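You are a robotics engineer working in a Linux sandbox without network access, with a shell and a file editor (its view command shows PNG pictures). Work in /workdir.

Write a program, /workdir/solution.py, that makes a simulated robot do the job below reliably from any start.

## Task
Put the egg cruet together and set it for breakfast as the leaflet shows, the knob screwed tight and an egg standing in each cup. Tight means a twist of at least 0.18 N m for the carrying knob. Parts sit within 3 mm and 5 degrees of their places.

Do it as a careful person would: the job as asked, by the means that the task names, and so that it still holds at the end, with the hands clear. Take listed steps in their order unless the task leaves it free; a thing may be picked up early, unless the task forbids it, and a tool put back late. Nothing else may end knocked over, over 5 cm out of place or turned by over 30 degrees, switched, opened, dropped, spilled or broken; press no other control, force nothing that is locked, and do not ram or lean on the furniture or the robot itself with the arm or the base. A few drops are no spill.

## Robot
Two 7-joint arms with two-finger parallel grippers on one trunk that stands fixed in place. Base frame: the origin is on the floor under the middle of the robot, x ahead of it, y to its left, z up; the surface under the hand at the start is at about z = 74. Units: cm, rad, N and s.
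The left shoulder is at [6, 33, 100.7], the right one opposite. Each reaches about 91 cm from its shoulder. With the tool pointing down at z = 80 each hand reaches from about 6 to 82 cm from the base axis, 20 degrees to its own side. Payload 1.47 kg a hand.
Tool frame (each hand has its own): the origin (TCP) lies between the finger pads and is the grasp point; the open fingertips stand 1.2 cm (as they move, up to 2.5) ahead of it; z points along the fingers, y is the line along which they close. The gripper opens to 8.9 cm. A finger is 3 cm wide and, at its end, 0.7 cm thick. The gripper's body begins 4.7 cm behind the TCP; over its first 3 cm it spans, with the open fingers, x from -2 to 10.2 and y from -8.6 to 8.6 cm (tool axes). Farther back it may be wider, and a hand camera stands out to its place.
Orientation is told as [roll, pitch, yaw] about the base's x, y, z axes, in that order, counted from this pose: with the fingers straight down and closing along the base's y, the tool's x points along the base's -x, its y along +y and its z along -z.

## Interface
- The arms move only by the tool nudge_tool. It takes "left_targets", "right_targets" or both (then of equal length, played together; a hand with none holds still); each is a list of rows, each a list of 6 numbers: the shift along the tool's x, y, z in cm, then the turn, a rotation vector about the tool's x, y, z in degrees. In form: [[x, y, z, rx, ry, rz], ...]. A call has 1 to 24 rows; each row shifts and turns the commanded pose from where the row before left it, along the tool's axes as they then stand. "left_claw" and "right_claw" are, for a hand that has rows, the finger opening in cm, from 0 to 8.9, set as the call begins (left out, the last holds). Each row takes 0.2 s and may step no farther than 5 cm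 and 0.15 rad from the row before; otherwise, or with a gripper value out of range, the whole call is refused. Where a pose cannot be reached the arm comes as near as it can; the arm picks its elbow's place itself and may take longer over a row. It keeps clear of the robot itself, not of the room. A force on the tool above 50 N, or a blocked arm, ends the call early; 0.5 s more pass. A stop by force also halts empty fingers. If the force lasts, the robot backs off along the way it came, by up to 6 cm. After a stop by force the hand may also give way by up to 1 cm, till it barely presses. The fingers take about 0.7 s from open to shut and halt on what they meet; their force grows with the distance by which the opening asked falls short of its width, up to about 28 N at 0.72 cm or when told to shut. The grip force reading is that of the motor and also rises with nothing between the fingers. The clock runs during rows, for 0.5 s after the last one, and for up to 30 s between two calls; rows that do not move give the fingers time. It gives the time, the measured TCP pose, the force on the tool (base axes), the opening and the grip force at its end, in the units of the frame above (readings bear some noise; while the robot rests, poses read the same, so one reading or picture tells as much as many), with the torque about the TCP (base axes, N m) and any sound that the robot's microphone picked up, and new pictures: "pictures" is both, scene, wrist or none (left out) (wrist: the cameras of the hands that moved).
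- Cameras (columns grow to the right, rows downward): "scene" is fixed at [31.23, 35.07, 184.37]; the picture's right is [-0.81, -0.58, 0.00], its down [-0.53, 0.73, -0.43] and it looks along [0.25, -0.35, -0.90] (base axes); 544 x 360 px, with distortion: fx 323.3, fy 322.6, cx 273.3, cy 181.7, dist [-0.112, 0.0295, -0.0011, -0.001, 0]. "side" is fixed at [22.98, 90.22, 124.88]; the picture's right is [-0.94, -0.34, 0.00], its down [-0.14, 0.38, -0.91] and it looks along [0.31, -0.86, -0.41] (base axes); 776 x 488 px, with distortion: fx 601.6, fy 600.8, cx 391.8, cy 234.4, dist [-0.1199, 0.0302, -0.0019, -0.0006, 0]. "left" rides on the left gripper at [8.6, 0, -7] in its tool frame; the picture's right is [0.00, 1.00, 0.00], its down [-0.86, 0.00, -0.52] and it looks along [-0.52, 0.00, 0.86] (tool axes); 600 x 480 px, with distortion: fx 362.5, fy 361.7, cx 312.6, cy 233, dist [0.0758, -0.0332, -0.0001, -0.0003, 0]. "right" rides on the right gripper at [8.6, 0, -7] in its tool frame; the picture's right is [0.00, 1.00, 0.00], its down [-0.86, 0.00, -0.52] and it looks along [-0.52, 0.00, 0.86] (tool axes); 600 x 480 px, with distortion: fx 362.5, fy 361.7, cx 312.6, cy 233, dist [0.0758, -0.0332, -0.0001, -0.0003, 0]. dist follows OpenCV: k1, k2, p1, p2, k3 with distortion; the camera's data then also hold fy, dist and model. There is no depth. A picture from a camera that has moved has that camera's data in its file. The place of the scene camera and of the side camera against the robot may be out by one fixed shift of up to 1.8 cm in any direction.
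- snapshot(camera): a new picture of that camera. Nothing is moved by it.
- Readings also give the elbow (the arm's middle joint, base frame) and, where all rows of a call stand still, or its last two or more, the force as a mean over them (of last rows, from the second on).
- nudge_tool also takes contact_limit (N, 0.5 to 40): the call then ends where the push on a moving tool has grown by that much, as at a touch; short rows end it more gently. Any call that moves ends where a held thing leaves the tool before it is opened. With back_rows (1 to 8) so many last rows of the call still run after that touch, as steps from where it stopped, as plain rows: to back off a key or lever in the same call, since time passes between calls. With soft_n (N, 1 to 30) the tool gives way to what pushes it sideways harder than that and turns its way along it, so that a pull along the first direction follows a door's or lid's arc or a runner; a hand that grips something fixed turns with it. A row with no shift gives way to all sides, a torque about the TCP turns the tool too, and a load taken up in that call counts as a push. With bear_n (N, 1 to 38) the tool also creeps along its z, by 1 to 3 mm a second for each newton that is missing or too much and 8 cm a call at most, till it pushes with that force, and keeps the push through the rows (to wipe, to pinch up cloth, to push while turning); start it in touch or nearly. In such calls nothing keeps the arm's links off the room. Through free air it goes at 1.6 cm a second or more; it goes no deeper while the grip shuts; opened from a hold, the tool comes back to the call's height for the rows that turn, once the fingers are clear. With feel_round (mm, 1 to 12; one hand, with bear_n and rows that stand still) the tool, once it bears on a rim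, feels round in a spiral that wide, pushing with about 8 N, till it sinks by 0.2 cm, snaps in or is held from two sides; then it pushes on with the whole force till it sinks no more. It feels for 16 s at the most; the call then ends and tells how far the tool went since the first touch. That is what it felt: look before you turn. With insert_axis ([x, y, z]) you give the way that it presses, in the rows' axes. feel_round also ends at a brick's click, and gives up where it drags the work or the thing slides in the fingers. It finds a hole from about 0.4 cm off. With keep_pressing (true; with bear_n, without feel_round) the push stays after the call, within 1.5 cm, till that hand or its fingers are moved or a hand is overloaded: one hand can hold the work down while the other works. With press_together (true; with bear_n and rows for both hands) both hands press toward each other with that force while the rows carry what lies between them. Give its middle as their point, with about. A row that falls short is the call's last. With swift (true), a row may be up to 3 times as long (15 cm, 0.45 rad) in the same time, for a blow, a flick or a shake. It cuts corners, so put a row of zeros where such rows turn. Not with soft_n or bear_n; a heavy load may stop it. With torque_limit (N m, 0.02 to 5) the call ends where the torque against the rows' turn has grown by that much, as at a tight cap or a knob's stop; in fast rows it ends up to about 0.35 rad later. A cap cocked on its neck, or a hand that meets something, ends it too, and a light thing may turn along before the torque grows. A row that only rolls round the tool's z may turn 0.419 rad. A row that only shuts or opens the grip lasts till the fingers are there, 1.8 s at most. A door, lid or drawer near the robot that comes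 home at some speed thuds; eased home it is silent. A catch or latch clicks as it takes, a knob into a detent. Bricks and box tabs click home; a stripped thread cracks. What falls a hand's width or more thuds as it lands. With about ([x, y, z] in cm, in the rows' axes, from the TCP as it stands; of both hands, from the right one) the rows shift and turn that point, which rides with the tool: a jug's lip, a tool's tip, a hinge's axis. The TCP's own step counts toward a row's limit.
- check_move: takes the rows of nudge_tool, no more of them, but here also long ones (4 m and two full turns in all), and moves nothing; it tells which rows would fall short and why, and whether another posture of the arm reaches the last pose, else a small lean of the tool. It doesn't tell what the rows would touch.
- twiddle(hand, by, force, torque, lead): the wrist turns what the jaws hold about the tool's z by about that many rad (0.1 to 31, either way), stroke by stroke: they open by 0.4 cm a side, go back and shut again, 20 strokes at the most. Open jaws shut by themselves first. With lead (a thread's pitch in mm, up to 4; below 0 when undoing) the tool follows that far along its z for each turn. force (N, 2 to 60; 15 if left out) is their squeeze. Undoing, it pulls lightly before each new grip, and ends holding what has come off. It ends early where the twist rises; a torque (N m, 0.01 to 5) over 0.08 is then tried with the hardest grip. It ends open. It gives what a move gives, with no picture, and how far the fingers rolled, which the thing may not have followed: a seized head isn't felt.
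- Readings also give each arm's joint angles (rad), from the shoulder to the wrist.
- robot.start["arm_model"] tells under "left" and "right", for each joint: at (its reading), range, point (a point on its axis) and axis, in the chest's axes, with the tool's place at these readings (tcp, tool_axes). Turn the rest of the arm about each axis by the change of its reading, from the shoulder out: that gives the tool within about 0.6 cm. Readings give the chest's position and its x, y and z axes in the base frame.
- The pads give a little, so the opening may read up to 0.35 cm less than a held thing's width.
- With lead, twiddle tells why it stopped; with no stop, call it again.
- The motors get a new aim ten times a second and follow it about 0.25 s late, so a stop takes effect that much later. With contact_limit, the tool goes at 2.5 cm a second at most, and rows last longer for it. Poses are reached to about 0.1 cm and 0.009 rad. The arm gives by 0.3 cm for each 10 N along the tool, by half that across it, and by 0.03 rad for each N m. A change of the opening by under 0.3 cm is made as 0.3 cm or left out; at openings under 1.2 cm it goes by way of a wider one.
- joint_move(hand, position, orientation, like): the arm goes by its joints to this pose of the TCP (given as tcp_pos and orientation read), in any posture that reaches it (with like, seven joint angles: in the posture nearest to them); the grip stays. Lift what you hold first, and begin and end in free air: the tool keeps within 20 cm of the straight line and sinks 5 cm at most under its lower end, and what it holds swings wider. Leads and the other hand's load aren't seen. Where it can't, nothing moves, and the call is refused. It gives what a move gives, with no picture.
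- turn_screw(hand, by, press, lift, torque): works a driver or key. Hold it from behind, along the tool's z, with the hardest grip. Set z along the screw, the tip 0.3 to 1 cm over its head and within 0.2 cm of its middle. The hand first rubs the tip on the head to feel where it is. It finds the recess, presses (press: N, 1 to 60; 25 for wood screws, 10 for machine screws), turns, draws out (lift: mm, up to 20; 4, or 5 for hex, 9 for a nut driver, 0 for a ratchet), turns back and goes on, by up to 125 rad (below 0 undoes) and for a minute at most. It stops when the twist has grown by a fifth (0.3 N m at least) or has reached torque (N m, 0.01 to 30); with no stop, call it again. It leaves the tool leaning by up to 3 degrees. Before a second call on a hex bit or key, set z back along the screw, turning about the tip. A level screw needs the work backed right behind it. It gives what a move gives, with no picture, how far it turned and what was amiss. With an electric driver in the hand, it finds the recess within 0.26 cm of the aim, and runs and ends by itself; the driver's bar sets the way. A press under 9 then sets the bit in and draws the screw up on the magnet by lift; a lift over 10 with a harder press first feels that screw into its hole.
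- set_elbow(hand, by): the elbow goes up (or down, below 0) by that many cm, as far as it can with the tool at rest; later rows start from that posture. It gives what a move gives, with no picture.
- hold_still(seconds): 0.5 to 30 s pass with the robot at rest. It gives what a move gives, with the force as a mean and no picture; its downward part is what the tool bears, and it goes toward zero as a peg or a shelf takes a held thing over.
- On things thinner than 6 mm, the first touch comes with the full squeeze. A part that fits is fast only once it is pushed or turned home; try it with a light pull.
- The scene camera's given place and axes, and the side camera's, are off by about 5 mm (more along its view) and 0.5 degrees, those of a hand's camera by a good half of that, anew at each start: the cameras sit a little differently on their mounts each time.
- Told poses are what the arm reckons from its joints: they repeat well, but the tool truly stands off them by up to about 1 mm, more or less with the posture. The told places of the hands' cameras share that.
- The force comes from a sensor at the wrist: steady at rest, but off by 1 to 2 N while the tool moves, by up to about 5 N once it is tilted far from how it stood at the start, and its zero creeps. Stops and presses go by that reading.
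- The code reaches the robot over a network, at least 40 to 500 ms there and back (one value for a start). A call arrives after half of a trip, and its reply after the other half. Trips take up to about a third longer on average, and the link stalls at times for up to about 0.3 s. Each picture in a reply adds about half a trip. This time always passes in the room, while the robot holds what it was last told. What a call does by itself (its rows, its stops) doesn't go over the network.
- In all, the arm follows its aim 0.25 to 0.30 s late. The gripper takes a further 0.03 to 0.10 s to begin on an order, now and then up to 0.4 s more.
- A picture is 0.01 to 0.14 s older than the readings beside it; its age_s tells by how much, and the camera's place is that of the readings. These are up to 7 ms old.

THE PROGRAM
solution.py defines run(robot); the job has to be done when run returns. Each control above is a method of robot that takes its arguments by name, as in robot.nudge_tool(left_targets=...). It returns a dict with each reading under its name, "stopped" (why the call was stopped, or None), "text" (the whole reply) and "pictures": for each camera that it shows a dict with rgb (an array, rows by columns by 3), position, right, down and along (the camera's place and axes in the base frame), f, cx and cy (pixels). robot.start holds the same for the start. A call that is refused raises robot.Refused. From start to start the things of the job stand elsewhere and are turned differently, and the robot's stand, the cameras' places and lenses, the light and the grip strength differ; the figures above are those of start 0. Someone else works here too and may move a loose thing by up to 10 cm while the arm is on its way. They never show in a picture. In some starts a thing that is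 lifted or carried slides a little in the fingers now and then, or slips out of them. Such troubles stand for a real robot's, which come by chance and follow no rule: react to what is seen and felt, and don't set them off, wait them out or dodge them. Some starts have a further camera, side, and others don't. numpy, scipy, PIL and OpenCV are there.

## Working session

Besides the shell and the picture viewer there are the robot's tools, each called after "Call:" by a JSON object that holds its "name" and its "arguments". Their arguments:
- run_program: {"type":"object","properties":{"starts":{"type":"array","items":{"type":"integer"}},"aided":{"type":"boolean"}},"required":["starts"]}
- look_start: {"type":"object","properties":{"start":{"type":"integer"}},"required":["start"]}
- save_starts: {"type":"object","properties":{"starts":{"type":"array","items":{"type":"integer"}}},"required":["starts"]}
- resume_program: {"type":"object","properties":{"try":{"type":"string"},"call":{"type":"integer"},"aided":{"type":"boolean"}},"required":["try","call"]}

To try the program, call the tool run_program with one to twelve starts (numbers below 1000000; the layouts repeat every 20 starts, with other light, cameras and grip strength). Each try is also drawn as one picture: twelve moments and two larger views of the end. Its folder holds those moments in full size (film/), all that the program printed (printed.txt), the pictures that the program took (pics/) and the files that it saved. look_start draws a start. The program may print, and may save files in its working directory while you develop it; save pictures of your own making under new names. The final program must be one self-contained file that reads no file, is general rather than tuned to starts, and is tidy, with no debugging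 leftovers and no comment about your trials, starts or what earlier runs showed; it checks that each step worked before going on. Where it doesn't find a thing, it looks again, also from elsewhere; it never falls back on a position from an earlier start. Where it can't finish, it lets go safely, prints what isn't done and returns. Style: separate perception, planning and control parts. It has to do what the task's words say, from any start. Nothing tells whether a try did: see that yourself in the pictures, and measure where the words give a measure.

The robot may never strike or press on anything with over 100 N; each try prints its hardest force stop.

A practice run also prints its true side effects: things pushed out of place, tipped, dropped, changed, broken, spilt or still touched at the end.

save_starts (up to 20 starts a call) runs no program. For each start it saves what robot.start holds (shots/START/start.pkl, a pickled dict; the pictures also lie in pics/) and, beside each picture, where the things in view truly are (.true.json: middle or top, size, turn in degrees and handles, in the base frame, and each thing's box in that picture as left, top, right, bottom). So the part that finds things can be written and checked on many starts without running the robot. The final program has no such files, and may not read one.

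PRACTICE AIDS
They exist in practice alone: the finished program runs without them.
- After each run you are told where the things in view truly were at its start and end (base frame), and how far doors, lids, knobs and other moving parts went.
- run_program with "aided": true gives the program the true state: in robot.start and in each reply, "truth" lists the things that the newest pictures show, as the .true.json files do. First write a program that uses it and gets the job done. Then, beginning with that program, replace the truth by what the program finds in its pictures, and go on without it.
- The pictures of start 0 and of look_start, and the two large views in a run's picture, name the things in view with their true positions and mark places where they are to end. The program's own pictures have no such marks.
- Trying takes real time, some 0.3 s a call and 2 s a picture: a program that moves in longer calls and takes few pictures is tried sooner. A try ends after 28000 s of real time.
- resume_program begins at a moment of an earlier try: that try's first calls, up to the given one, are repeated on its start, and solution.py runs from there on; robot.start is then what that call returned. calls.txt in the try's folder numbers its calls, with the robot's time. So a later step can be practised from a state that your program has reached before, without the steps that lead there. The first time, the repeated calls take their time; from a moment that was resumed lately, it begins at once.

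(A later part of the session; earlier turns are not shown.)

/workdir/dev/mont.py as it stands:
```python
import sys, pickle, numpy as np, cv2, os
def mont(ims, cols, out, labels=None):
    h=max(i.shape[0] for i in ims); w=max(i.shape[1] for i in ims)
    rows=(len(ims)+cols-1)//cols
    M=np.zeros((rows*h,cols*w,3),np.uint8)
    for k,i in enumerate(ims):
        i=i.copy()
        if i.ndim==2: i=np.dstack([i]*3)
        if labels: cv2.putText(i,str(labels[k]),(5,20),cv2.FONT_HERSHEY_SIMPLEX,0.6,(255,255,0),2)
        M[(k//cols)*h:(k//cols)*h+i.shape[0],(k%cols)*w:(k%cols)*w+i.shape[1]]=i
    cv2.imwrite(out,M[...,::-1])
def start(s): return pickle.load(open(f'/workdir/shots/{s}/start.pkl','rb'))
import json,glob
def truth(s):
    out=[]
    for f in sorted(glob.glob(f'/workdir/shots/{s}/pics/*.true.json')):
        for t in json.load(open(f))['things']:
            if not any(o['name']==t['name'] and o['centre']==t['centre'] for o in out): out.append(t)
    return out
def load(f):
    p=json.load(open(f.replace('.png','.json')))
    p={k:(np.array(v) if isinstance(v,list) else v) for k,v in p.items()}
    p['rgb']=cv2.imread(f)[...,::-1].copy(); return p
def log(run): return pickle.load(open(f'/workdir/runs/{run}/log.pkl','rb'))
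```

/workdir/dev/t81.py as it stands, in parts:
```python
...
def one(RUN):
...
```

```bash
cd /workdir; cat src/40_kinematics.py src/24_hand.py src/34_scene.py
```

```text
# ======================================================================================
# Planning
# ======================================================================================

FINGERS_DOWN = turn(Y, 180)


def tool_pose(position, heading, tilt):
    """A pose with the hand's camera toward the heading; a tilt above zero raises the camera's side."""
    return frame(origin=position) @ turn(Z, np.add(heading, 180)) @ turn(Y, tilt) @ FINGERS_DOWN


def wrapped(angles):
    return (angles + np.pi) % (2 * np.pi) - np.pi


class Kinematics:
    """Where an arm's links stand for given joint angles, and joint angles for given tool poses."""

    def __init__(self, start, hand):
        model = start["arm_model"][hand]
        chest = frame(np.transpose(start["chest axes"]), start["chest position"])
        self.side, self.other = 1 if hand == "left" else -1, None
        self.limits = np.array(model["range"]) + [0.08, -0.08]
        self.limits[3] = 0.45, 2.9
        self.set_axes(place(chest, model["point"]), unit(model["axis"]) @ chest[:3, :3].T)
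        to_zero = self.links(-np.array([model["at"]]))[0]
        self.set_axes(np.einsum("jab,jb->ja", to_zero[:, :3, :3], self.points) + to_zero[:, :3, 3],
                      np.einsum("jab,jb->ja", to_zero[:, :3, :3], self.axes))
        tool_axes = Rotation.from_matrix(np.transpose(model["tool_axes"])).as_matrix()
        self.tool_at_zero = to_zero[6] @ chest @ frame(tool_axes, model["tcp"])
        self.shoulder = np.array([*self.points[0, :2], self.points[1, 2]])
        self.sphere_links = ARM_SPHERES[:, 0].astype(int)
        self.sphere_centres = self.shoulder + ARM_SPHERES[:, 1:4] * [1, self.side, 1]

    def set_axes(self, points, axes):
        self.points, self.axes = points, axes
        twists = np.zeros((7, 4, 4))
        twists[:, :3, :3], twists[:, :3, 3] = np.cross(np.eye(3), axes[:, None]), np.cross(points, axes)
        self.twists, self.twists_squared = twists, twists @ twists

    def links(self, joints):
        turns = np.eye(4) + np.sin(joints)[..., None, None] * self.twists \
            + (1 - np.cos(joints))[..., None, None] * self.twists_squared
        for k in range(1, 7):
            turns[:, k] = turns[:, k - 1] @ turns[:, k]
        return turns

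    def tool(self, joints):
        return self.links(joints)[:, 6] @ self.tool_at_zero

    def spheres(self, links):
        links = links[:, self.sphere_links]
        return (links[..., :3, :3] @ self.sphere_centres[..., None])[..., 0] + links[..., :3, 3]

    def may_reach(self, tools):
        """Whether these tool poses are within the arm's length, and clear of the other arm's shoulder."""
        axis = tools[:, :3, 2]
        way = tools[:, :3, 3] - WRIST_BEHIND * axis - self.shoulder
        along = (way * axis).sum(1)
        stretch = np.hypot(along, np.linalg.norm(way - along[:, None] * axis, axis=1) - WRIST_ASIDE)
        return (stretch < ARM_LENGTH) & (np.linalg.norm(tools[:, :2, 3] - self.other.shoulder[:2], axis=1) > 36)

    def first_guess(self, tools):
        way = tools[:, :3, 3] - WRIST_BEHIND * tools[:, :3, 2] - self.shoulder
        bearing = np.arctan2(way[:, 1], way[:, 0])
        joints = np.tile([0, 0.3, 0, 1.6, 0, 1.0, 0], (len(tools), 1))
        joints[:, 0] = bearing * self.axes[0, 2]
        axes = np.swapaxes(self.tool(joints)[:, :3, :3], 1, 2) @ tools[:, :3, :3]
        roll = np.arctan2(axes[:, 1, 0] - axes[:, 0, 1], axes[:, 0, 0] + axes[:, 1, 1])
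        joints[:, 6] = roll * (self.axes[6] @ self.tool_at_zero[:3, 2])
        return joints

    def solve(self, tools, seeds=None, wall=None):
        """Joint angles for the tool poses and which of them are reached.

        From seeds the joints move as little as they can, as they do in a nudge. Otherwise the arm
        takes an easy posture that keeps off the wall, which stands at that y.
        """
        joints = self.first_guess(tools) if seeds is None else np.array(np.broadcast_to(seeds, (len(tools), 7)))
        ease = np.array([0, 0, 1e-3, 0, 1e-4, 0, 0]) * (seeds is None)
        for _ in range(24 if seeds is None else 10):
            links = self.links(joints)
            axes = (links[..., :3, :3] @ self.axes[..., None])[..., 0]
            points = (links[..., :3, :3] @ self.points[..., None])[..., 0] + links[..., :3, 3]
            now = links[:, 6] @ self.tool_at_zero
            twist = np.cross(now[:, :3, :3], tools[:, :3, :3], axis=1).sum(2) / 2
            error = np.hstack([(tools - now)[:, :3, 3] / 25, twist])
            jacobian = np.concatenate([np.cross(axes, now[:, None, :3, 3] - points) / 25, axes], 2)
            normal = jacobian @ np.swapaxes(jacobian, 1, 2) + np.diag(ease + 5e-4)
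            pull = (jacobian @ error[..., None])[..., 0] - ease * joints
            if wall is not None:
                centres = self.spheres(links)
                short = np.maximum(wall + 4 + ARM_SPHERES[:, 4] - centres[..., 1], 0)
                levers = np.cross(axes[:, :, None], centres[:, None] - points[:, :, None])[..., 1] \
                    * (np.arange(7)[:, None] <= self.sphere_links) * (short[:, None] > 0)
                normal += 5e-5 * levers @ np.swapaxes(levers, 1, 2)
                pull += 5e-5 * (levers @ short[..., None])[..., 0]
            step = np.linalg.solve(normal, pull[..., None])[..., 0]
            joints += step * np.minimum(1, 0.45 / (np.abs(step).max(1, keepdims=True) + 1e-9))
            joints[:, :6] = np.clip(joints[:, :6], *self.limits[:6].T)
        if seeds is None:
            joints[:, 6] = wrapped(joints[:, 6])
            return self.solve(tools, joints)
        facing = (now[:, :3, :3] * tools[:, :3, :3]).sum((1, 2)) > 2.9
        return joints, (np.abs(error).max(1) < 0.002) & facing & (np.abs(joints[:, 6]) < self.limits[6, 1] - 0.1)

    def awkwardness(self, joints):
        """A cost for postures near full stretch, near the wrist's dead point or far twisted."""
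        elbow, (twist, bend, spin) = joints[:, 3], np.abs(joints[:, 4:].T)
        return 2 * ramp(-elbow, -1.15, -0.85) + 12 * ramp(-elbow, -0.85, -0.55) + ramp(elbow, 2.5, 2.85) \
            + ramp(-bend, -0.35, 0) + 0.3 * twist + 0.1 * spin + ramp(spin, 2.4, 2.9)


CAMERA = frame(np.column_stack([Y, unit([-0.8551, 0, -0.5185]), unit([-0.5185, 0, 0.8551])]), (8.6, 0, -7))
FULL_OPENING = 8.9
WRIST_BEHIND, WRIST_ASIDE, ARM_LENGTH = 24.65, 7.6, 64.9


def fingertip(width):
    """How far the fingertips stand ahead of the tool's origin; they swing on links."""
    return np.sqrt(5.5 ** 2 - (np.asarray(width) / 2 - 0.9) ** 2) - 3.0


# Spheres (x, y, z, radius) round the hand. A finger's are counted from the middle of its pad's tip.
FINGER_SPHERES = np.array([(x, 0.35, z, 0.37) for x in span(1.2, 0.6) for z in (-0.36, -0.85)]
                          + [(x, y, -0.1, 0.1) for x in (-1.4, 1.4) for y in (0.1, 0.6)]
                          + [(x, 0.65, z, 0.67) for x in span(0.9, 0.9) for z in (-1.6, -2.5, -3.4, -4.3)]
                          + [(0, y, z, 1.5) for y, z in ((0.8, -5.3), (1.9, -6.1), (3.0, -6.9), (4.0, -7.7))])
PALM_SPHERES = np.array([(0, y, -7.1, 2.6) for y in span(3.1, 1.55)]
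                        + [(0, -2, -10, 3.7), (0, 2, -10, 3.7), (0, -0.8, -13.5, 4.4), (0, 0.8, -13.5, 4.4),
                           (0, 0, -17, 5), (0, 0, -21, 5), (0, -5.4, -16.7, 1.8), (-4.4, 0, -9.4, 2.2),
                           (-4.4, 0, -11.2, 2.2), (9.3, 0, -8.5, 2.6), (7, 0, -10.3, 1.3), (5, 0, -11.6, 1.3)])
HAND_RADII = np.concatenate([FINGER_SPHERES[:, 3], FINGER_SPHERES[:, 3], PALM_SPHERES[:, 3]])
# Spheres (link, x, outward, z, radius) round the arm, from its shoulder, with all joints at zero.
ARM_SPHERES = np.array([(1, 0, 0, 12, 5), (2, 0, 0, 20, 5), (2, 4, 0, 28, 5.5), (3, 5.25, 6.3, 29.3, 4.7),
                        (3, 1, 6.3, 37, 4.7), (3, -2.5, 1, 42, 4.7), (4, -2.5, 0, 49, 4.5), (4, -2.5, 6, 56, 3.8),
                        (4, -2.5, 6, 63.55, 4.2), (5, -2.5, 0, 63.55, 4.5), (5, -10.1, 0, 62, 4.8)])


def hand_centres(widths):
    """The centres of the hand's spheres in the tool's frame, for one opening or many."""
    widths = np.asarray(widths, float)
    tips = np.multiply.outer(widths / 2, Y) + np.multiply.outer(fingertip(widths), Z)
    finger = FINGER_SPHERES[:, :3] + tips[..., None, :]
    palm = np.broadcast_to(PALM_SPHERES[:, :3], widths.shape + (len(PALM_SPHERES), 3))
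    return np.concatenate([finger, finger * [1, -1, 1], palm], -2)


def finger_solids(width):
    """The fingers as they stand in their own camera's sight."""
    tip, pad = fingertip(width), width / 2
    finger = box((-1.7, 1.7), (pad - 0.1, pad + 1.45), (tip - 5, tip + 0.15)) \
        + box((-1.6, 1.6), (pad - 0.4, pad + 5.5), (tip - 9, tip - 3.8))
    return finger + finger.at(turn(Z, 180))


@dataclass(eq=False)
class Part:
    """A loose thing, with how well it showed when last looked for and, for a pot, its tones from close by."""
    model: Model
    pose: np.ndarray
    quality: float = 0.0
    tones: list = field(default_factory=list)
    fetched: bool = False

    def update(self, found, views, blockers):
        if np.linalg.norm(self.model.centre(found.pose) - self.centre) > 2:
            self.tones = []
        self.pose, self.quality = self.model.levelled(found.pose), found.quality
        if self.model is POT:
            self.tones += tones(self.pose, views, blockers)

    @property
    def centre(self):
        return self.model.centre(self.pose)

    def same_as(self, other):
        return other.model is self.model and np.linalg.norm(other.centre - self.centre) < 2


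STOCK = {BAR: 1, SPOON: 4, EGG: 4, CUP: 4, COLUMN: 1, POT: 2, KNOB: 1}
CLEAR, SURE, LIKELY, DOUBTFUL = 0.6, 0.5, 0.38, 0.25
LEANS = (30, 60, 120, 150)
GREY = (POT, KNOB)  # stray edges pass for these most easily, above all for one that is tilted only a little


class Scene:
    """What is known of the table and of everything on it."""

    def __init__(self, views):
        self.trays, self.holders, self.parts, self.filled = [], [], [], {}
        self.snags = []  # tool poses at which taking or placing a part went wrong
        self.furniture, self.rack = NOTHING, None
        self.set_base(shift(61, 4, 74 + BASE_THICKNESS))
        self.base_seen = self.find_base(views)

    def find_base(self, views):
        """Look for the base before the robot; tells whether it was found."""
        guesses = self.base @ turn(Z, span(8, 4))
        fits = [fit(BASE, pose, [view], spread=LEVEL) for view in views for _, pose in
                best_matches(BASE, guesses, lattice(span(16, 0.3), span(20, 0.3)), [view], 1)]
        best = max(fits, key=lambda f: f.quality, default=Fit(self.base))
        if best.quality > SURE:
            self.set_base(shift(z=(self.base - best.pose)[2, 3]) @ best.pose)
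        return best.quality > SURE

    def set_base(self, pose):
        """The base stands near the table's middle."""
        self.base = pose
        self.table = shift(*pose[:3, 3]) @ shift(x=2, z=-BASE_THICKNESS)
        self.places = [step.at(pose) for step in LEAFLET_STEPS]

    def track_base(self, views):
        """The base isn't fixed: where the views show it well, take it to be there, with all that is on it."""
        blockers = self.obstacles()
        for turns, shifts in ((span(12, 1), span(1.2, 0.1)), (span(32, 4), span(12, 0.3))):
            guesses = best_matches(BASE, self.base @ turn(Z, turns), lattice(shifts, shifts), views, 2, 0.3)
            fits = [fit(BASE, pose, views, blockers, SQUARE) for pose in [self.base] + [pose for _, pose in guesses]]
            found = max(fits, key=lambda f: f.outline)
            dbg('base', (found.pose - self.base)[:2, 3], np.degrees(rotation_between(self.base, found.pose))[2], 'q %.2f %.2f' % (found.outline, found.sight))  #DBG
            if found.outline > SURE or fits[0].sight < 0.35:
                break
        if found.outline > 0.7 and found.sight > 0.35:
            pose = slid(self.base, found.pose)
            for thing in self.places + list(self.filled.values()):
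                thing.pose = pose @ inverse(self.base) @ thing.pose
            self.base = pose

    def pinpoint(self, target, views):
        """The exact pose of a place, which the views tell from the thing that it is in; that thing sits level."""
        if target.in_rack:
            found = fit(RACK, self.rack, views, self.obstacles(), SHIFTED, reaches=(8, 5, 3, 2))
            dbg('rack', (found.pose - self.rack)[:3, 3], 'q %.2f %.2f' % (found.outline, found.sight))  #DBG
            pose = found.pose if found.outline > SURE and found.sight > 0.1 else self.rack
            return pose @ inverse(self.rack) @ target.pose
        if not target.name:
            return target.pose
        self.track_base(views)
        host = next((host for host in self.filled if host.name == target.on), Place(BASE, self.base))
        part = self.filled.get(host, host)
        level = slid(host.pose, host.model.aligned(part.pose, host.pose))
        found = fit(host.model, level, views, self.obstacles(part), NUDGED, reaches=(5, 3, 2))
        dbg('drift', host.model.name, host.model.centre(found.pose) - host.model.centre(host.pose), 'q %.2f %.2f' % (found.outline, found.sight))  #DBG
        pose = found.pose if found.outline > SURE and found.sight > 0.1 else level
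        return pose @ inverse(host.pose) @ target.pose

    @property
    def level(self):
        return self.table[2, 3]

    @property
    def wall(self):
        """The y of the wall at the table's right edge."""
        return place(self.table, -60 * Y)[1]

    def flats(self):
        """The tops that things rest on."""
        return sum((TRAY.solids.at(tray) for tray in self.trays), TABLE.solids.at(self.table) + BASE_SLAB.at(self.base))

    def obstacles(self, *without):
        return sum((part.model.solids.at(part.pose) for part in self.parts if part not in without),
                   self.furniture + WALLS.at(self.table) + POST.at(self.base))

    def blockers(self, part):
        """What may hide a part; the base hides what is in its seats, and a cup the lower half of its egg."""
        seat = part and part.model is EGG and self.seat_of(EGG, part.pose)
        below_rim = cylinder(3.6, (0, seat.depth + 0.15)).at(seat.pose) if seat and seat.name else NOTHING
        return self.obstacles(part) + BASE_SLAB.at(self.base) + below_rim

    def ground(self, points):
        """The height of the flat top under each point."""
        flats = self.flats()
        over = flats.distances(points * [1, 1, 0] + (self.level + 0.4) * Z) < 0
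        return np.where(over, flats.poses[:, 2, 3:] + flats.halves[:, 2:], self.level).max(0)

    def on_base(self, centre):
        return BASE_SLAB.at(self.base).distances(centre)[0, 0] < 3.2

    def floor_spots(self, middle, offsets, blockers):
        """The spots on the flat tops and down in the seats at these offsets from the middle, where there is room."""
        spots = (middle + offsets) * [1, 1, 0]
        spots[:, 2] = self.ground(spots)
        free = blockers.distances(spots + 2.2 * Z).min(0) > -0.3
        hollow = SEAT_HOLLOWS.at(self.base).distances(spots).min(0) < 0.2
        return np.vstack([spots[free], spots[free & hollow] - SEAT_DEPTH * Z])

    def let_fall(self, part):
        """Take a part that was lost in the air to be on the top below, until it is seen."""
        part.pose = shift(z=self.ground(part.centre[None])[0] - part.model.lowest(part.pose)) @ part.pose

    def seat_of(self, model, pose):
        """The leaflet's place or the holder that a part at this pose is in, or nearly, if there is one."""
        for seat in self.places + self.holders:
            way = model.centre(pose) - model.centre(seat.pose)
            if seat.model is model and np.hypot(*way[:2]) < 1.2 and -1 < way[2] < seat.depth + 1:
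                return seat
        return None

    def reopen_places(self):
        """A place counts as filled only while its part is in it."""
        self.filled = {goal: part for goal, part in self.filled.items()
                       if part in self.parts and self.seat_of(part.model, part.pose) is goal}

    def vacant(self, holder, newcomer):
        middle = holder.model.centre(holder.pose)
        return all(np.hypot(*(part.centre - middle)[:2]) > 4.3 for part in self.parts if part is not newcomer)

    # ---- the things that stay where they are ----

    def find_fixture(self, model, poses, shifts, views, spread=LEVEL):
        fits = [fit(model, pose, views, spread=spread) for _, pose in best_matches(model, poses, shifts, views, 3)]
        return max(fits, key=lambda f: f.quality, default=Fit(poses[0]))

    def find_table(self, views):
        found = self.find_fixture(TABLE, self.table[None], lattice((0,), span(5, 0.2)), views,
                                  (0.1, 1, 0.02, 1e-3, 1e-3, 1e-3))
        dbg('table', self.table[:3, 3], found.pose[:3, 3], found.outline, found.paint)  #DBG
        if found.outline > SURE:
            self.table = found.pose

    def find_fixtures(self, views):
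        """The trays beside the base, and the leaflet and the tea box behind it."""
        x, y = self.base[:2, 3]
        for side in (1, -1):
            tray = self.find_fixture(TRAY, shift(x + 2, y + 28 * side, self.level) @ turn(Z, span(10, 2)),
                                     lattice(span(7, 0.4), span(7, 0.4)), views)
            if tray.quality > DOUBTFUL:
                self.trays.append(tray.pose)
                if side < 0:
                    self.furniture += TRAY_FITTINGS.at(tray.pose)
                    self.rack = tray.pose @ RACK_ON_TRAY
                    self.holders = [holder.at(tray.pose) for holder in TRAY_HOLDERS]
        leaflet = self.find_fixture(LEAFLET, shift(x + 19, y, self.level + 0.1) @ turn(Z, span(10, 1.5)) @ LEAFLET_LEAN,
                                    lattice(span(6, 0.3), span(10, 0.4)), views)
        tea_box = self.find_fixture(TEA_BOX, shift(x + 28, y + 41, self.level) @ turn(Z, span(35, 5)),
                                    lattice(span(5, 0.4), span(10, 0.4)), views)
        dbg('teabox', (inverse(self.base) @ tea_box.pose)[:2, 3], np.degrees(np.arcsin(tea_box.pose[1, 0])), tea_box.outline, tea_box.paint)  #DBG
        self.furniture += LEAFLET.solids.at(leaflet.pose) + TEA_BOX.solids.at(tea_box.pose).grown(0.5)

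    # ---- the parts ----

    def nearest_views(self, views, point, count=3):
        """The views that have the point best in sight, the best one last."""
        seeing = [view for view in views if view.sees(point + lattice(span(2, 2), span(2, 2))).any()]
        return sorted(seeing, key=lambda view: view.pixel_size(point) * (2 - view.sees(point[None])[0]))[:count][::-1]

    def settle(self, model, pose, views, blockers, reaches=(8, 6, 4, 3, 2)):
        """Fit a part. If it nearly touches a top it does, and on a flat foot it stands squarely if it nearly does."""
        found = fit(model, pose, views, blockers, reaches=reaches)
        if model.reversible and found.pose[2, 2] < 0:
            found.pose = found.pose @ model.twins[-1]
        centre, seat = model.centre(found.pose), self.seat_of(model, found.pose)
        floors = [self.ground(centre[None])[0]] + ([seat.pose[2, 3]] if seat else [])
        upright = swing(found.pose[:3, 2], Z)[:3, :3] @ found.pose[:3, :3]
        squares = [fit(model, frame(upright, (*centre[:2], floor)), views, blockers, SQUARE, reaches=(6, 4, 3, 2))
                   for floor in floors if model.stands and angle(found.pose[:3, 2], Z) < 7
                   and abs(centre[2] - model.height / 2 - floor) < 0.7]
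        square = max(squares, key=lambda f: f.quality, default=Fit(pose))
        if squares and square.quality > found.quality - 0.07:
            return square
        if model is SPOON and not seat and (flat := self.lay_flat(found, views, blockers)):
            return flat
        gap = self.flats().distances(place(found.pose, model.hull[::3])).min()
        if abs(gap) < 0.25 and not seat:
            found.pose = shift(z=-gap) @ found.pose
        teetering = not seat and 45 < abs(angle(found.pose[:3, 2], Z) - 90) < 78
        return replace(found, odds=0.8) if teetering and model in GREY else found

    def lay_flat(self, found, views, blockers):
        """The fit of a spoon that lies flat on a top, if it may do so; its shadow spoils a free fit."""
        axis, centre = found.pose[:3, 2], SPOON.centre(found.pose)
        floor = self.ground(centre + np.outer(span(4, 2), axis)).max()
        if abs(axis[2]) > 0.06 or abs(centre[2] - floor - SPOON_RADIUS) > 0.45:
            return None
        pose = shift(*centre[:2], floor) @ turn(Z, np.degrees(np.arctan2(axis[1], axis[0]))) @ SPOON.resting((90,))[0]
        flat = fit(SPOON, pose, views, blockers, SQUARE, reaches=(6, 4, 3, 2))
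        return flat if flat.quality > 0.8 * found.quality else None

    def plausible(self, model, pose, *without):
        """Whether a part at this pose is low enough to be supported and is not inside anything but the given parts."""
        centre, surface = model.centre(pose), place(pose, model.hull[::23])
        if any(np.linalg.norm(part.centre - centre) < 1.5
               for part in self.parts if part.model is model and part not in without):
            return False
        if self.seat_of(model, pose):
            return True
        inside = self.obstacles(*without).distances(centre + 0.6 * (surface - centre)).min(0) < -0.1
        heights = surface[:, 2] - self.ground(surface)
        in_hollow = SEAT_HOLLOWS.at(self.base).distances(surface).min(0) < 0.3
        sunk = (heights[~in_hollow] < -0.7).any() and self.flats().distances(surface).min() < -0.4
        return heights.min() < 8 and not sunk and inside.mean() < 0.3

    def locate(self, part, views):
        """Fit a part anew where it was, or else tipped over, or else lying near; tells whether the views show it."""
        model, blockers, seat = part.model, self.blockers(part), self.seat_of(part.model, part.pose)

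        def matches(poses, count, shifts=lattice(span(2, 0.2), span(2, 0.2), span(0.5, 0.5))):
            return [pose for _, pose in best_matches(model, poses, shifts, views, count, apart=0.5)]

        def best_fit(guesses):
            fits = [self.settle(model, guess, views, blockers) for guess in guesses]
            return max((f for f in fits if self.plausible(model, f.pose, part)),
                       key=lambda f: f.quality, default=Fit(part.pose))

        guesses = [part.pose] + [part.pose @ shift(z=model.height) @ turn(Y, 180)] * (model in (EGG, POT))
        swivels = shift(*part.centre) @ turn(Z, span(20, 10)) @ shift(*-part.centre) @ part.pose
        found = best_fit(guesses + ([seat.pose] if seat else []) + matches(swivels, 2))
        if found.quality < (0.78 if model is EGG else 0.55):
            tipped = best_fit(list(found.pose @ model.tumbles) + matches(part.pose @ model.tumbles, 4))
            dbg('tipped', show(model, found.pose), '%.2f' % found.quality, show(model, tipped.pose), '%.2f' % tipped.quality)  #DBG
            found = tipped if tipped.quality > found.quality + 0.05 else found
        spots = self.floor_spots(part.centre, lattice(span(6, 0.3), span(6, 0.3)), blockers)
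        if found.quality < SURE and len(spots):
            near = best_fit(pose for tilt in model.rests + LEANS
                            for pose in matches(model.resting((tilt,), 10), 3, spots))
            dbg('near', show(model, near.pose), '%.2f' % near.quality)  #DBG
            found = near if near.quality > max(found.quality + 0.05, SURE - 0.05) else found
        dbg('locate', model.name, show(model, found.pose), 'q %.2f %.2f %.1f' % (found.outline, found.paint, found.sight), err(model, found.pose))  #DBG
        if found.quality > LIKELY:
            part.update(found, views, blockers)
        return found.quality > LIKELY

    def confirm(self, part, views, limits=(0.35, 8, 40)):
        """Whether the views show a part just where it is taken to be; they can't overrule a look that missed it."""
        near = self.nearest_views(views, part.centre, 4)
        found = fit(part.model, part.pose, near, self.blockers(part), reaches=(4, 3, 2)) if near else Fit(part.pose)
        dbg('confirm', part.model.name, '%.2f' % found.quality, part.model.deviation(found.pose, part.pose))  #DBG
        deviation = part.model.deviation(found.pose, part.pose)
        return min(found.quality, part.quality) > LIKELY and (deviation < limits).all()

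    def search(self, model, views, tilts):
        """Sightings of a model on the flat tops, in holders and in the leaflet's places."""
        poses = model.resting(tilts, 7.5 if model in (BAR, SPOON) else 15)
        paints = np.unique(np.concatenate(model.spots)[:, 6]).astype(int)
        tile, blockers, candidates = lattice(span(3.6, 0.4), span(3.6, 0.4)), self.blockers(None), []
        taken = sum((cylinder(2.3, (-5, 5)).at(shift(*part.centre)) for part in self.parts
                     if part.model is model and model.turned), blockers)
        for corner in lattice(span(38, 7.6), span(53, 7.6)):
            shifts = self.floor_spots(self.table[:3, 3] + corner, tile, taken)
            near = self.nearest_views(views, shifts.mean(0) + 2 * Z) if len(shifts) else []
            if any(view.hints(shifts + 1.5 * Z, paints) for view in near):
                candidates += best_matches(model, poses, shifts, near, 3)
        candidates.sort(key=lambda c: -c[0])
        guesses = [pose for score, pose in candidates if score > 0.45 * candidates[0][0]]
        on_base = [self.on_base(model.centre(pose)) for pose in guesses]
        guesses = [pose for pose, on in zip(guesses, on_base) if on][:8] \
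            + [pose for pose, on in zip(guesses, on_base) if not on][:36]
        for seat in self.holders + self.places:
            if seat.model is model:
                near = self.nearest_views(views, model.centre(seat.pose))
                seated = best_matches(model, seat.pose[None], tile / 4.5, near, 1)
                guesses += [pose for score, pose in seated if score > 0.15]
        sightings = []
        for pose in guesses:
            near = self.nearest_views(views, model.centre(pose), 4)
            found = self.settle(model, pose, near, blockers) if near else Fit(pose)
            if found.quality > DOUBTFUL and self.plausible(model, found.pose):
                sightings.append(Part(model, model.levelled(found.pose), found.quality))
        return sightings

    def missing(self, model):
        return STOCK[model] - sum(part.model is model for part in self.parts)

    def adopt(self, sightings, least):
        for part in sorted(sightings, key=lambda part: -part.quality):
            if self.missing(part.model) and part.quality > least and self.plausible(part.model, part.pose):
                self.parts.append(part)
                dbg('found', part.model.name, show(part.model, part.pose), 'q %.2f' % part.quality, err(part.model, part.pose))  #DBG

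    def find_parts(self, views, refuted):
        """Take up the missing parts that show well and aren't among the refuted; gives all sightings, best first."""
        sightings = []
        for tilts in (None, LEANS):
            for model in filter(self.missing, STOCK):
                sightings += self.search(model, views, tilts or model.rests)
                self.adopt([part for part in sightings if not any(map(part.same_as, refuted))], SURE)
        return sorted(sightings, key=lambda part: -part.quality)
```

```bash
cd /workdir/dev; python - <<'E'
from mont import *
R='/workdir/runs/051_start163/pics/'
names=['140_left','143_left','145_left','148_left','151_left','155_left','164_left','166_left','168_left']
mont([cv2.resize(load(R+n+'.png')['rgb'],(500,400)) for n in names],3,'/workdir/tmp/a.png',names)
E
(python -c "
from t81 import *
print(one('051_start163'))" > /tmp/one163.txt 2>&1 &) ; nproc; sed -n 140,175p ../runs/051_start163/calls.txt | tr '\n' ';'
```

```text
2
140 293.2 s joint_move;141 294.2 s nudge_tool;142 298.6 s joint_move;143 300.7 s joint_move;144 302.8 s joint_move;145 304.2 s nudge_tool;146 308.2 s nudge_tool;147 309.6 s nudge_tool;148 310.9 s nudge_tool;149 313.4 s nudge_tool;150 317.8 s nudge_tool;151 320.1 s joint_move;152 321.5 s nudge_tool;153 322.5 s nudge_tool;154 324.4 s joint_move;155 325.4 s nudge_tool;156 327.1 s joint_move;157 328.1 s nudge_tool;158 330.3 s joint_move;159 331.3 s nudge_tool;160 332.7 s joint_move;161 333.7 s nudge_tool;162 335.8 s joint_move;163 336.8 s nudge_tool;164 339.2 s joint_move;165 341.5 s joint_move;166 342.5 s nudge_tool;167 345.0 s joint_move;168 347.2 s joint_move;169 349.5 s joint_move;170 351.8 s joint_move;171 352.8 s nudge_tool;172 355.3 s joint_move;173 357.6 s joint_move;174 359.8 s joint_move;175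 362.1 s joint_move;
```

View /workdir/tmp/a.png

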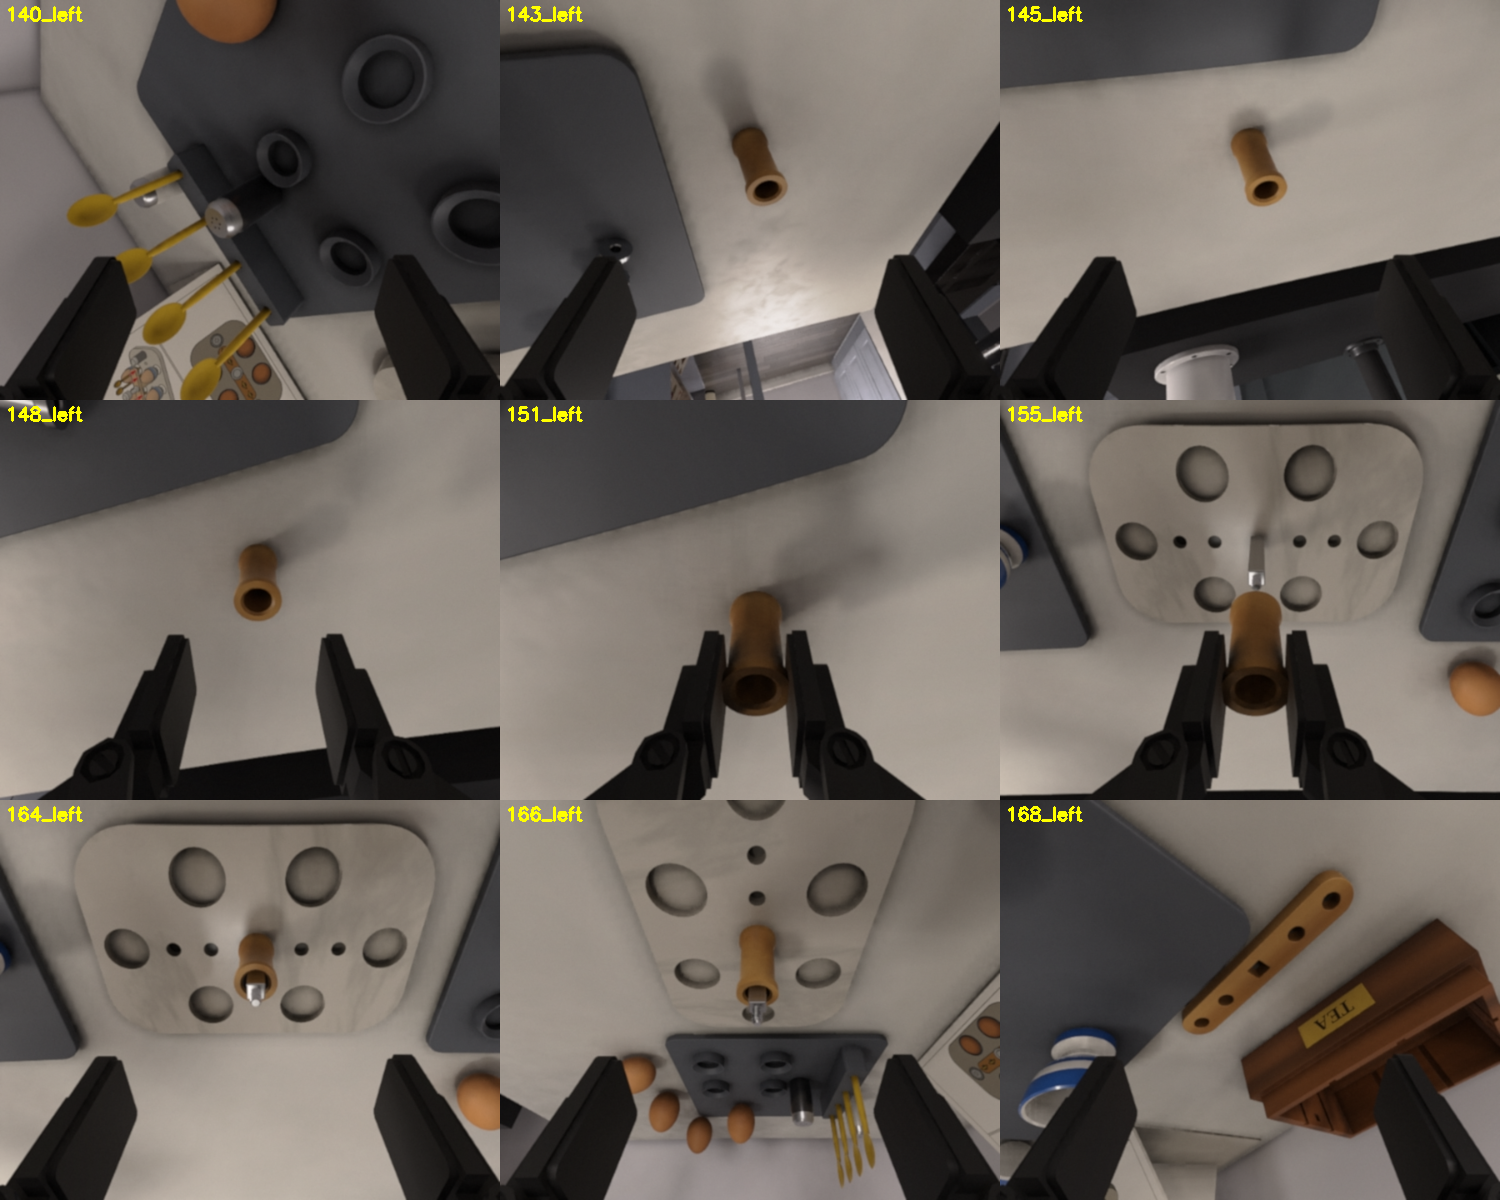

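```bash
cd /workdir/dev; python - <<'E'
from mont import *
R='/workdir/runs/051_start163/pics/'
names=['173_left','177_left','186_left','189_left','191_left','254_left','258_left','261_left','266_left']
mont([cv2.resize(load(R+n+'.png')['rgb'],(500,400)) for n in names],3,'/workdir/tmp/a.png',names)
E
sed -n 172,196p ../runs/051_start163/calls.txt | tr '\n' ';'; cat /tmp/one163.txt; grep -n "TEA_BOX" -A4 ../src/22_models.py; cat ../src/42_routes.py ../src/52_arms.py
```

```text
172 355.3 s joint_move;173 357.6 s joint_move;174 359.8 s joint_move;175 362.1 s joint_move;176 363.1 s nudge_tool;177 365.2 s joint_move;178 367.1 s joint_move;179 369.1 s joint_move;180 370.0 s nudge_tool;181 372.0 s joint_move;182 374.7 s joint_move;183 376.5 s nudge_tool;184 378.4 s joint_move;185 379.4 s nudge_tool;186 381.1 s joint_move;187 382.1 s nudge_tool;188 384.3 s joint_move;189 385.3 s nudge_tool;190 386.9 s joint_move;191 388.0 s nudge_tool;192 390.1 s joint_move;193 391.1 s nudge_tool;194 393.3 s joint_move;195 395.4 s joint_move;196 398.1 s joint_move;171:TEA_BOX = Model("tea box",
172-                [Slab(0, 4.2, [(0, 0, 6.2, 9.5, 0)], step=1.0), Slab(5.3, 5.4, holes=[(0, 0, 4.7, 8.0, 0)], step=1.0)],
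173-                [patch("brown", lattice((-5.4, 0), (-8.7, -4, 4, 8.7), (4.2,)), Z),
174-                 patch("brown", lattice((-6.2,), (-8.7, -5, 5, 8.7), (1,)), -X),
175-                 patch("plain", lattice((-7.2,), span(9, 3)), Z)],
@dataclass
class Load:
    """What a hand carries on its way: its opening, and spheres round the held part in the tool's frame."""
    width: float
    centres: np.ndarray = field(default_factory=lambda: np.zeros((0, 3)))

    def spheres(self, tools):
        centres = np.concatenate([hand_centres(self.width), self.centres])
        return place(tools, centres), np.concatenate([HAND_RADII, np.full(len(self.centres), 0.2)])


def arm_solids(body, joints):
    """The room that an arm takes."""
    links = body.links(joints[None])
    centres = np.concatenate([body.spheres(links)[0], place(body.tool(joints[None])[0], np.outer((-1, -8, -16), Z))])
    radii = np.concatenate([ARM_SPHERES[:, 4], (7, 11, 6)])
    return Solids(frame(origin=centres), np.outer(radii, (1, 1, 1)), radii)


def rest_pose(body, scene):
    return tool_pose((40, body.side * 33 + 3, scene.level + 28), 0, 0)


def resting_arm(body, scene):
    """The room that an arm takes while it waits for the other."""
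    return arm_solids(body, body.solve(rest_pose(body, scene)[None], wall=scene.wall)[0][0])


def between(start, end, step):
    count = max(1, int(np.ceil(np.abs(end - start).max() / step)))
    return np.linspace(start, end, count + 1)[1:]


class Route:
    """The search for a way between two postures. Near its ends it may be as close to things as they are."""

    def __init__(self, body, start, goal, load, solids):
        self.body, self.load, self.solids = body, load, solids
        self.ends = np.array([start, goal])
        self.tools, self.end_gaps = body.tool(self.ends), self.gaps(self.ends)

    def gaps(self, postures):
        """For each posture, the clearance of the hand with its load and of the arm."""
        links = self.body.links(postures)
        return np.array([self.solids.clearance(*self.load.spheres(links[:, 6] @ self.body.tool_at_zero)),
                         self.solids.clearance(self.body.spheres(links), ARM_SPHERES[:, 4])])

    def free(self, postures):
        away = np.linalg.norm(self.body.tool(postures)[:, None, :3, 3] - self.tools[:, :3, 3], axis=2)
        needed = (self.end_gaps[:, None] - 0.15 + 0.12 * np.maximum(away - 2, 0)).min(2)
        return (self.gaps(postures) >= np.minimum(needed, [[1.8], [2.0]])).all(0)

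    def clear(self, first, second):
        return all(self.free(between(first, second, step)).all() for step in (0.15, 0.02))

    def exits(self, end, height, count=3):
        """The nearest postures that can be got to from an end and have the tool at that height."""
        joints, tool = self.ends[end], self.tools[end]
        leans = turn(unit(np.cross(Z, self.body.shoulder - tool[:3, 3])), (0, 12, 25)) @ frame(tool[:3, :3])
        spots = lattice(span(8, 4), span(8, 4)) + (*tool[:2, 3], height)
        postures, reached = self.body.solve(products(frame(origin=spots), leans), joints)
        ways = np.repeat(np.linalg.norm(spots - tool[:3, 3], axis=1), len(leans))
        costs = ways + 8 * np.abs(postures - joints).max(1)
        ranked = [postures[k] for k in costs.argsort() if reached[k]]
        return list(islice((posture for posture in ranked if self.clear(joints, posture)), count))

    def options(self, level, wall):
        """Strings of postures to go by, the lowest and shortest first."""
        yield []
        exits = [[]], [[]]
        for rise in (0.5, 4, 8, 13, 19):
            height = self.tools[:, 2, 3].max() + rise
            exits = [[[]] + [[posture] for posture in self.exits(end, height)] for end in (0, 1)]
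            yield from sorted((first + last for first in exits[0] for last in exits[1] if first or last), key=len)
        hubs = tool_pose([(x, self.body.side * y, level + 32) for x, y in ((42, 22), (42, 8), (50, 22))], 0, 0)
        for hub in self.body.solve(hubs, wall=wall)[0]:
            yield from (first + [np.append(hub[:6], spin)] + last
                        for spin in self.ends[:, 6] for first in exits[0] for last in exits[1])

    def find(self, level, wall):
        """The postures to pass through after the start, or None."""
        for option in self.options(level, wall):
            legs = list(zip([self.ends[0]] + option, option + [self.ends[1]]))
            if all(self.clear(*leg) for leg in sorted(legs, key=lambda leg: -np.abs(leg[1] - leg[0]).max())):
                return np.concatenate([between(*leg, 1.2) for leg in legs])
        return None


class Arms:
    """Both arms, of which one is at work while the other keeps out of its way."""

    def __init__(self, left, right, scene):
        self.left, self.right, self.scene = left, right, scene
        left.body.other, right.body.other = right.body, left.body
        self.busy = right

    def __iter__(self):
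        return iter((self.left, self.right))

    def in_turn(self):
        """Both arms, the one at work first."""
        return sorted(self, key=lambda arm: arm is not self.busy)

    def travel(self, arm, target, joints=None, room=-np.inf):
        """Go through free air to a pose, in a posture like the given one, if the arm has that much room there."""
        scene, other = self.scene, self.right if arm is self.left else self.left
        if self.busy is other:
            self.park(other)
        self.busy = arm
        (joints,), (reached,) = arm.body.solve(target[None], joints, scene.wall if joints is None else None)
        if not reached:
            raise Trouble("a pose is out of reach")
        solids = scene.flats() + scene.obstacles(arm.hold and arm.hold.part) + arm_solids(other.body, other.joints)
        for _ in range(3):
            route = Route(arm.body, arm.joints, joints, arm.load, solids)
            postures = route.find(scene.level, scene.wall) if route.end_gaps[:, 1].min() > room else None
            if postures is None:
                dbg('no route', arm.hand, arm.joints, joints, target[:3, 3])  #DBG
                break
            if arm.pass_through(postures[:-1]):
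                arm.swing(joints, target)
                return
        raise Trouble("there is no clear way")

    def try_travel(self, arm, target, joints):
        """Travel to a pose if there is a way and room to spare there; tells whether the arm went."""
        try:
            self.travel(arm, target, joints, room=1.0)
        except (Bump, Slip):
            raise
        except Trouble:
            dbg('tour', sys.exc_info()[1])  #DBG
            return False
        return True

    def park(self, arm):
        self.travel(arm, rest_pose(arm.body, self.scene))
        self.busy = None

    def draw_up(self, arm):
        """Lift an empty hand out from among the things, whose places may have changed."""
        rise = self.scene.level + 18 - arm.pose[2, 3]
        inward = unit((arm.body.shoulder - arm.pose[:3, 3]) * [1, 1, 0])
        options = frame(origin=rise * Z + np.outer((0, 1.5, 3, 5), inward)) @ arm.pose
        if rise > 0:
            arm.glide((options[arm.body.solve(options, arm.joints)[1].argmax()], 1.0), contact_limit=12)

    def tour(self, arm, stops):
        """Pictures from those of the stops, each a pose with its posture or None, that the arm can get to."""
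        views = []
        for pose, joints in stops:
            if self.try_travel(arm, pose, joints):
                if arm.width < FULL_OPENING - 0.3:
                    arm.set_opening(FULL_OPENING)
                views.append(arm.look())
        return views
```

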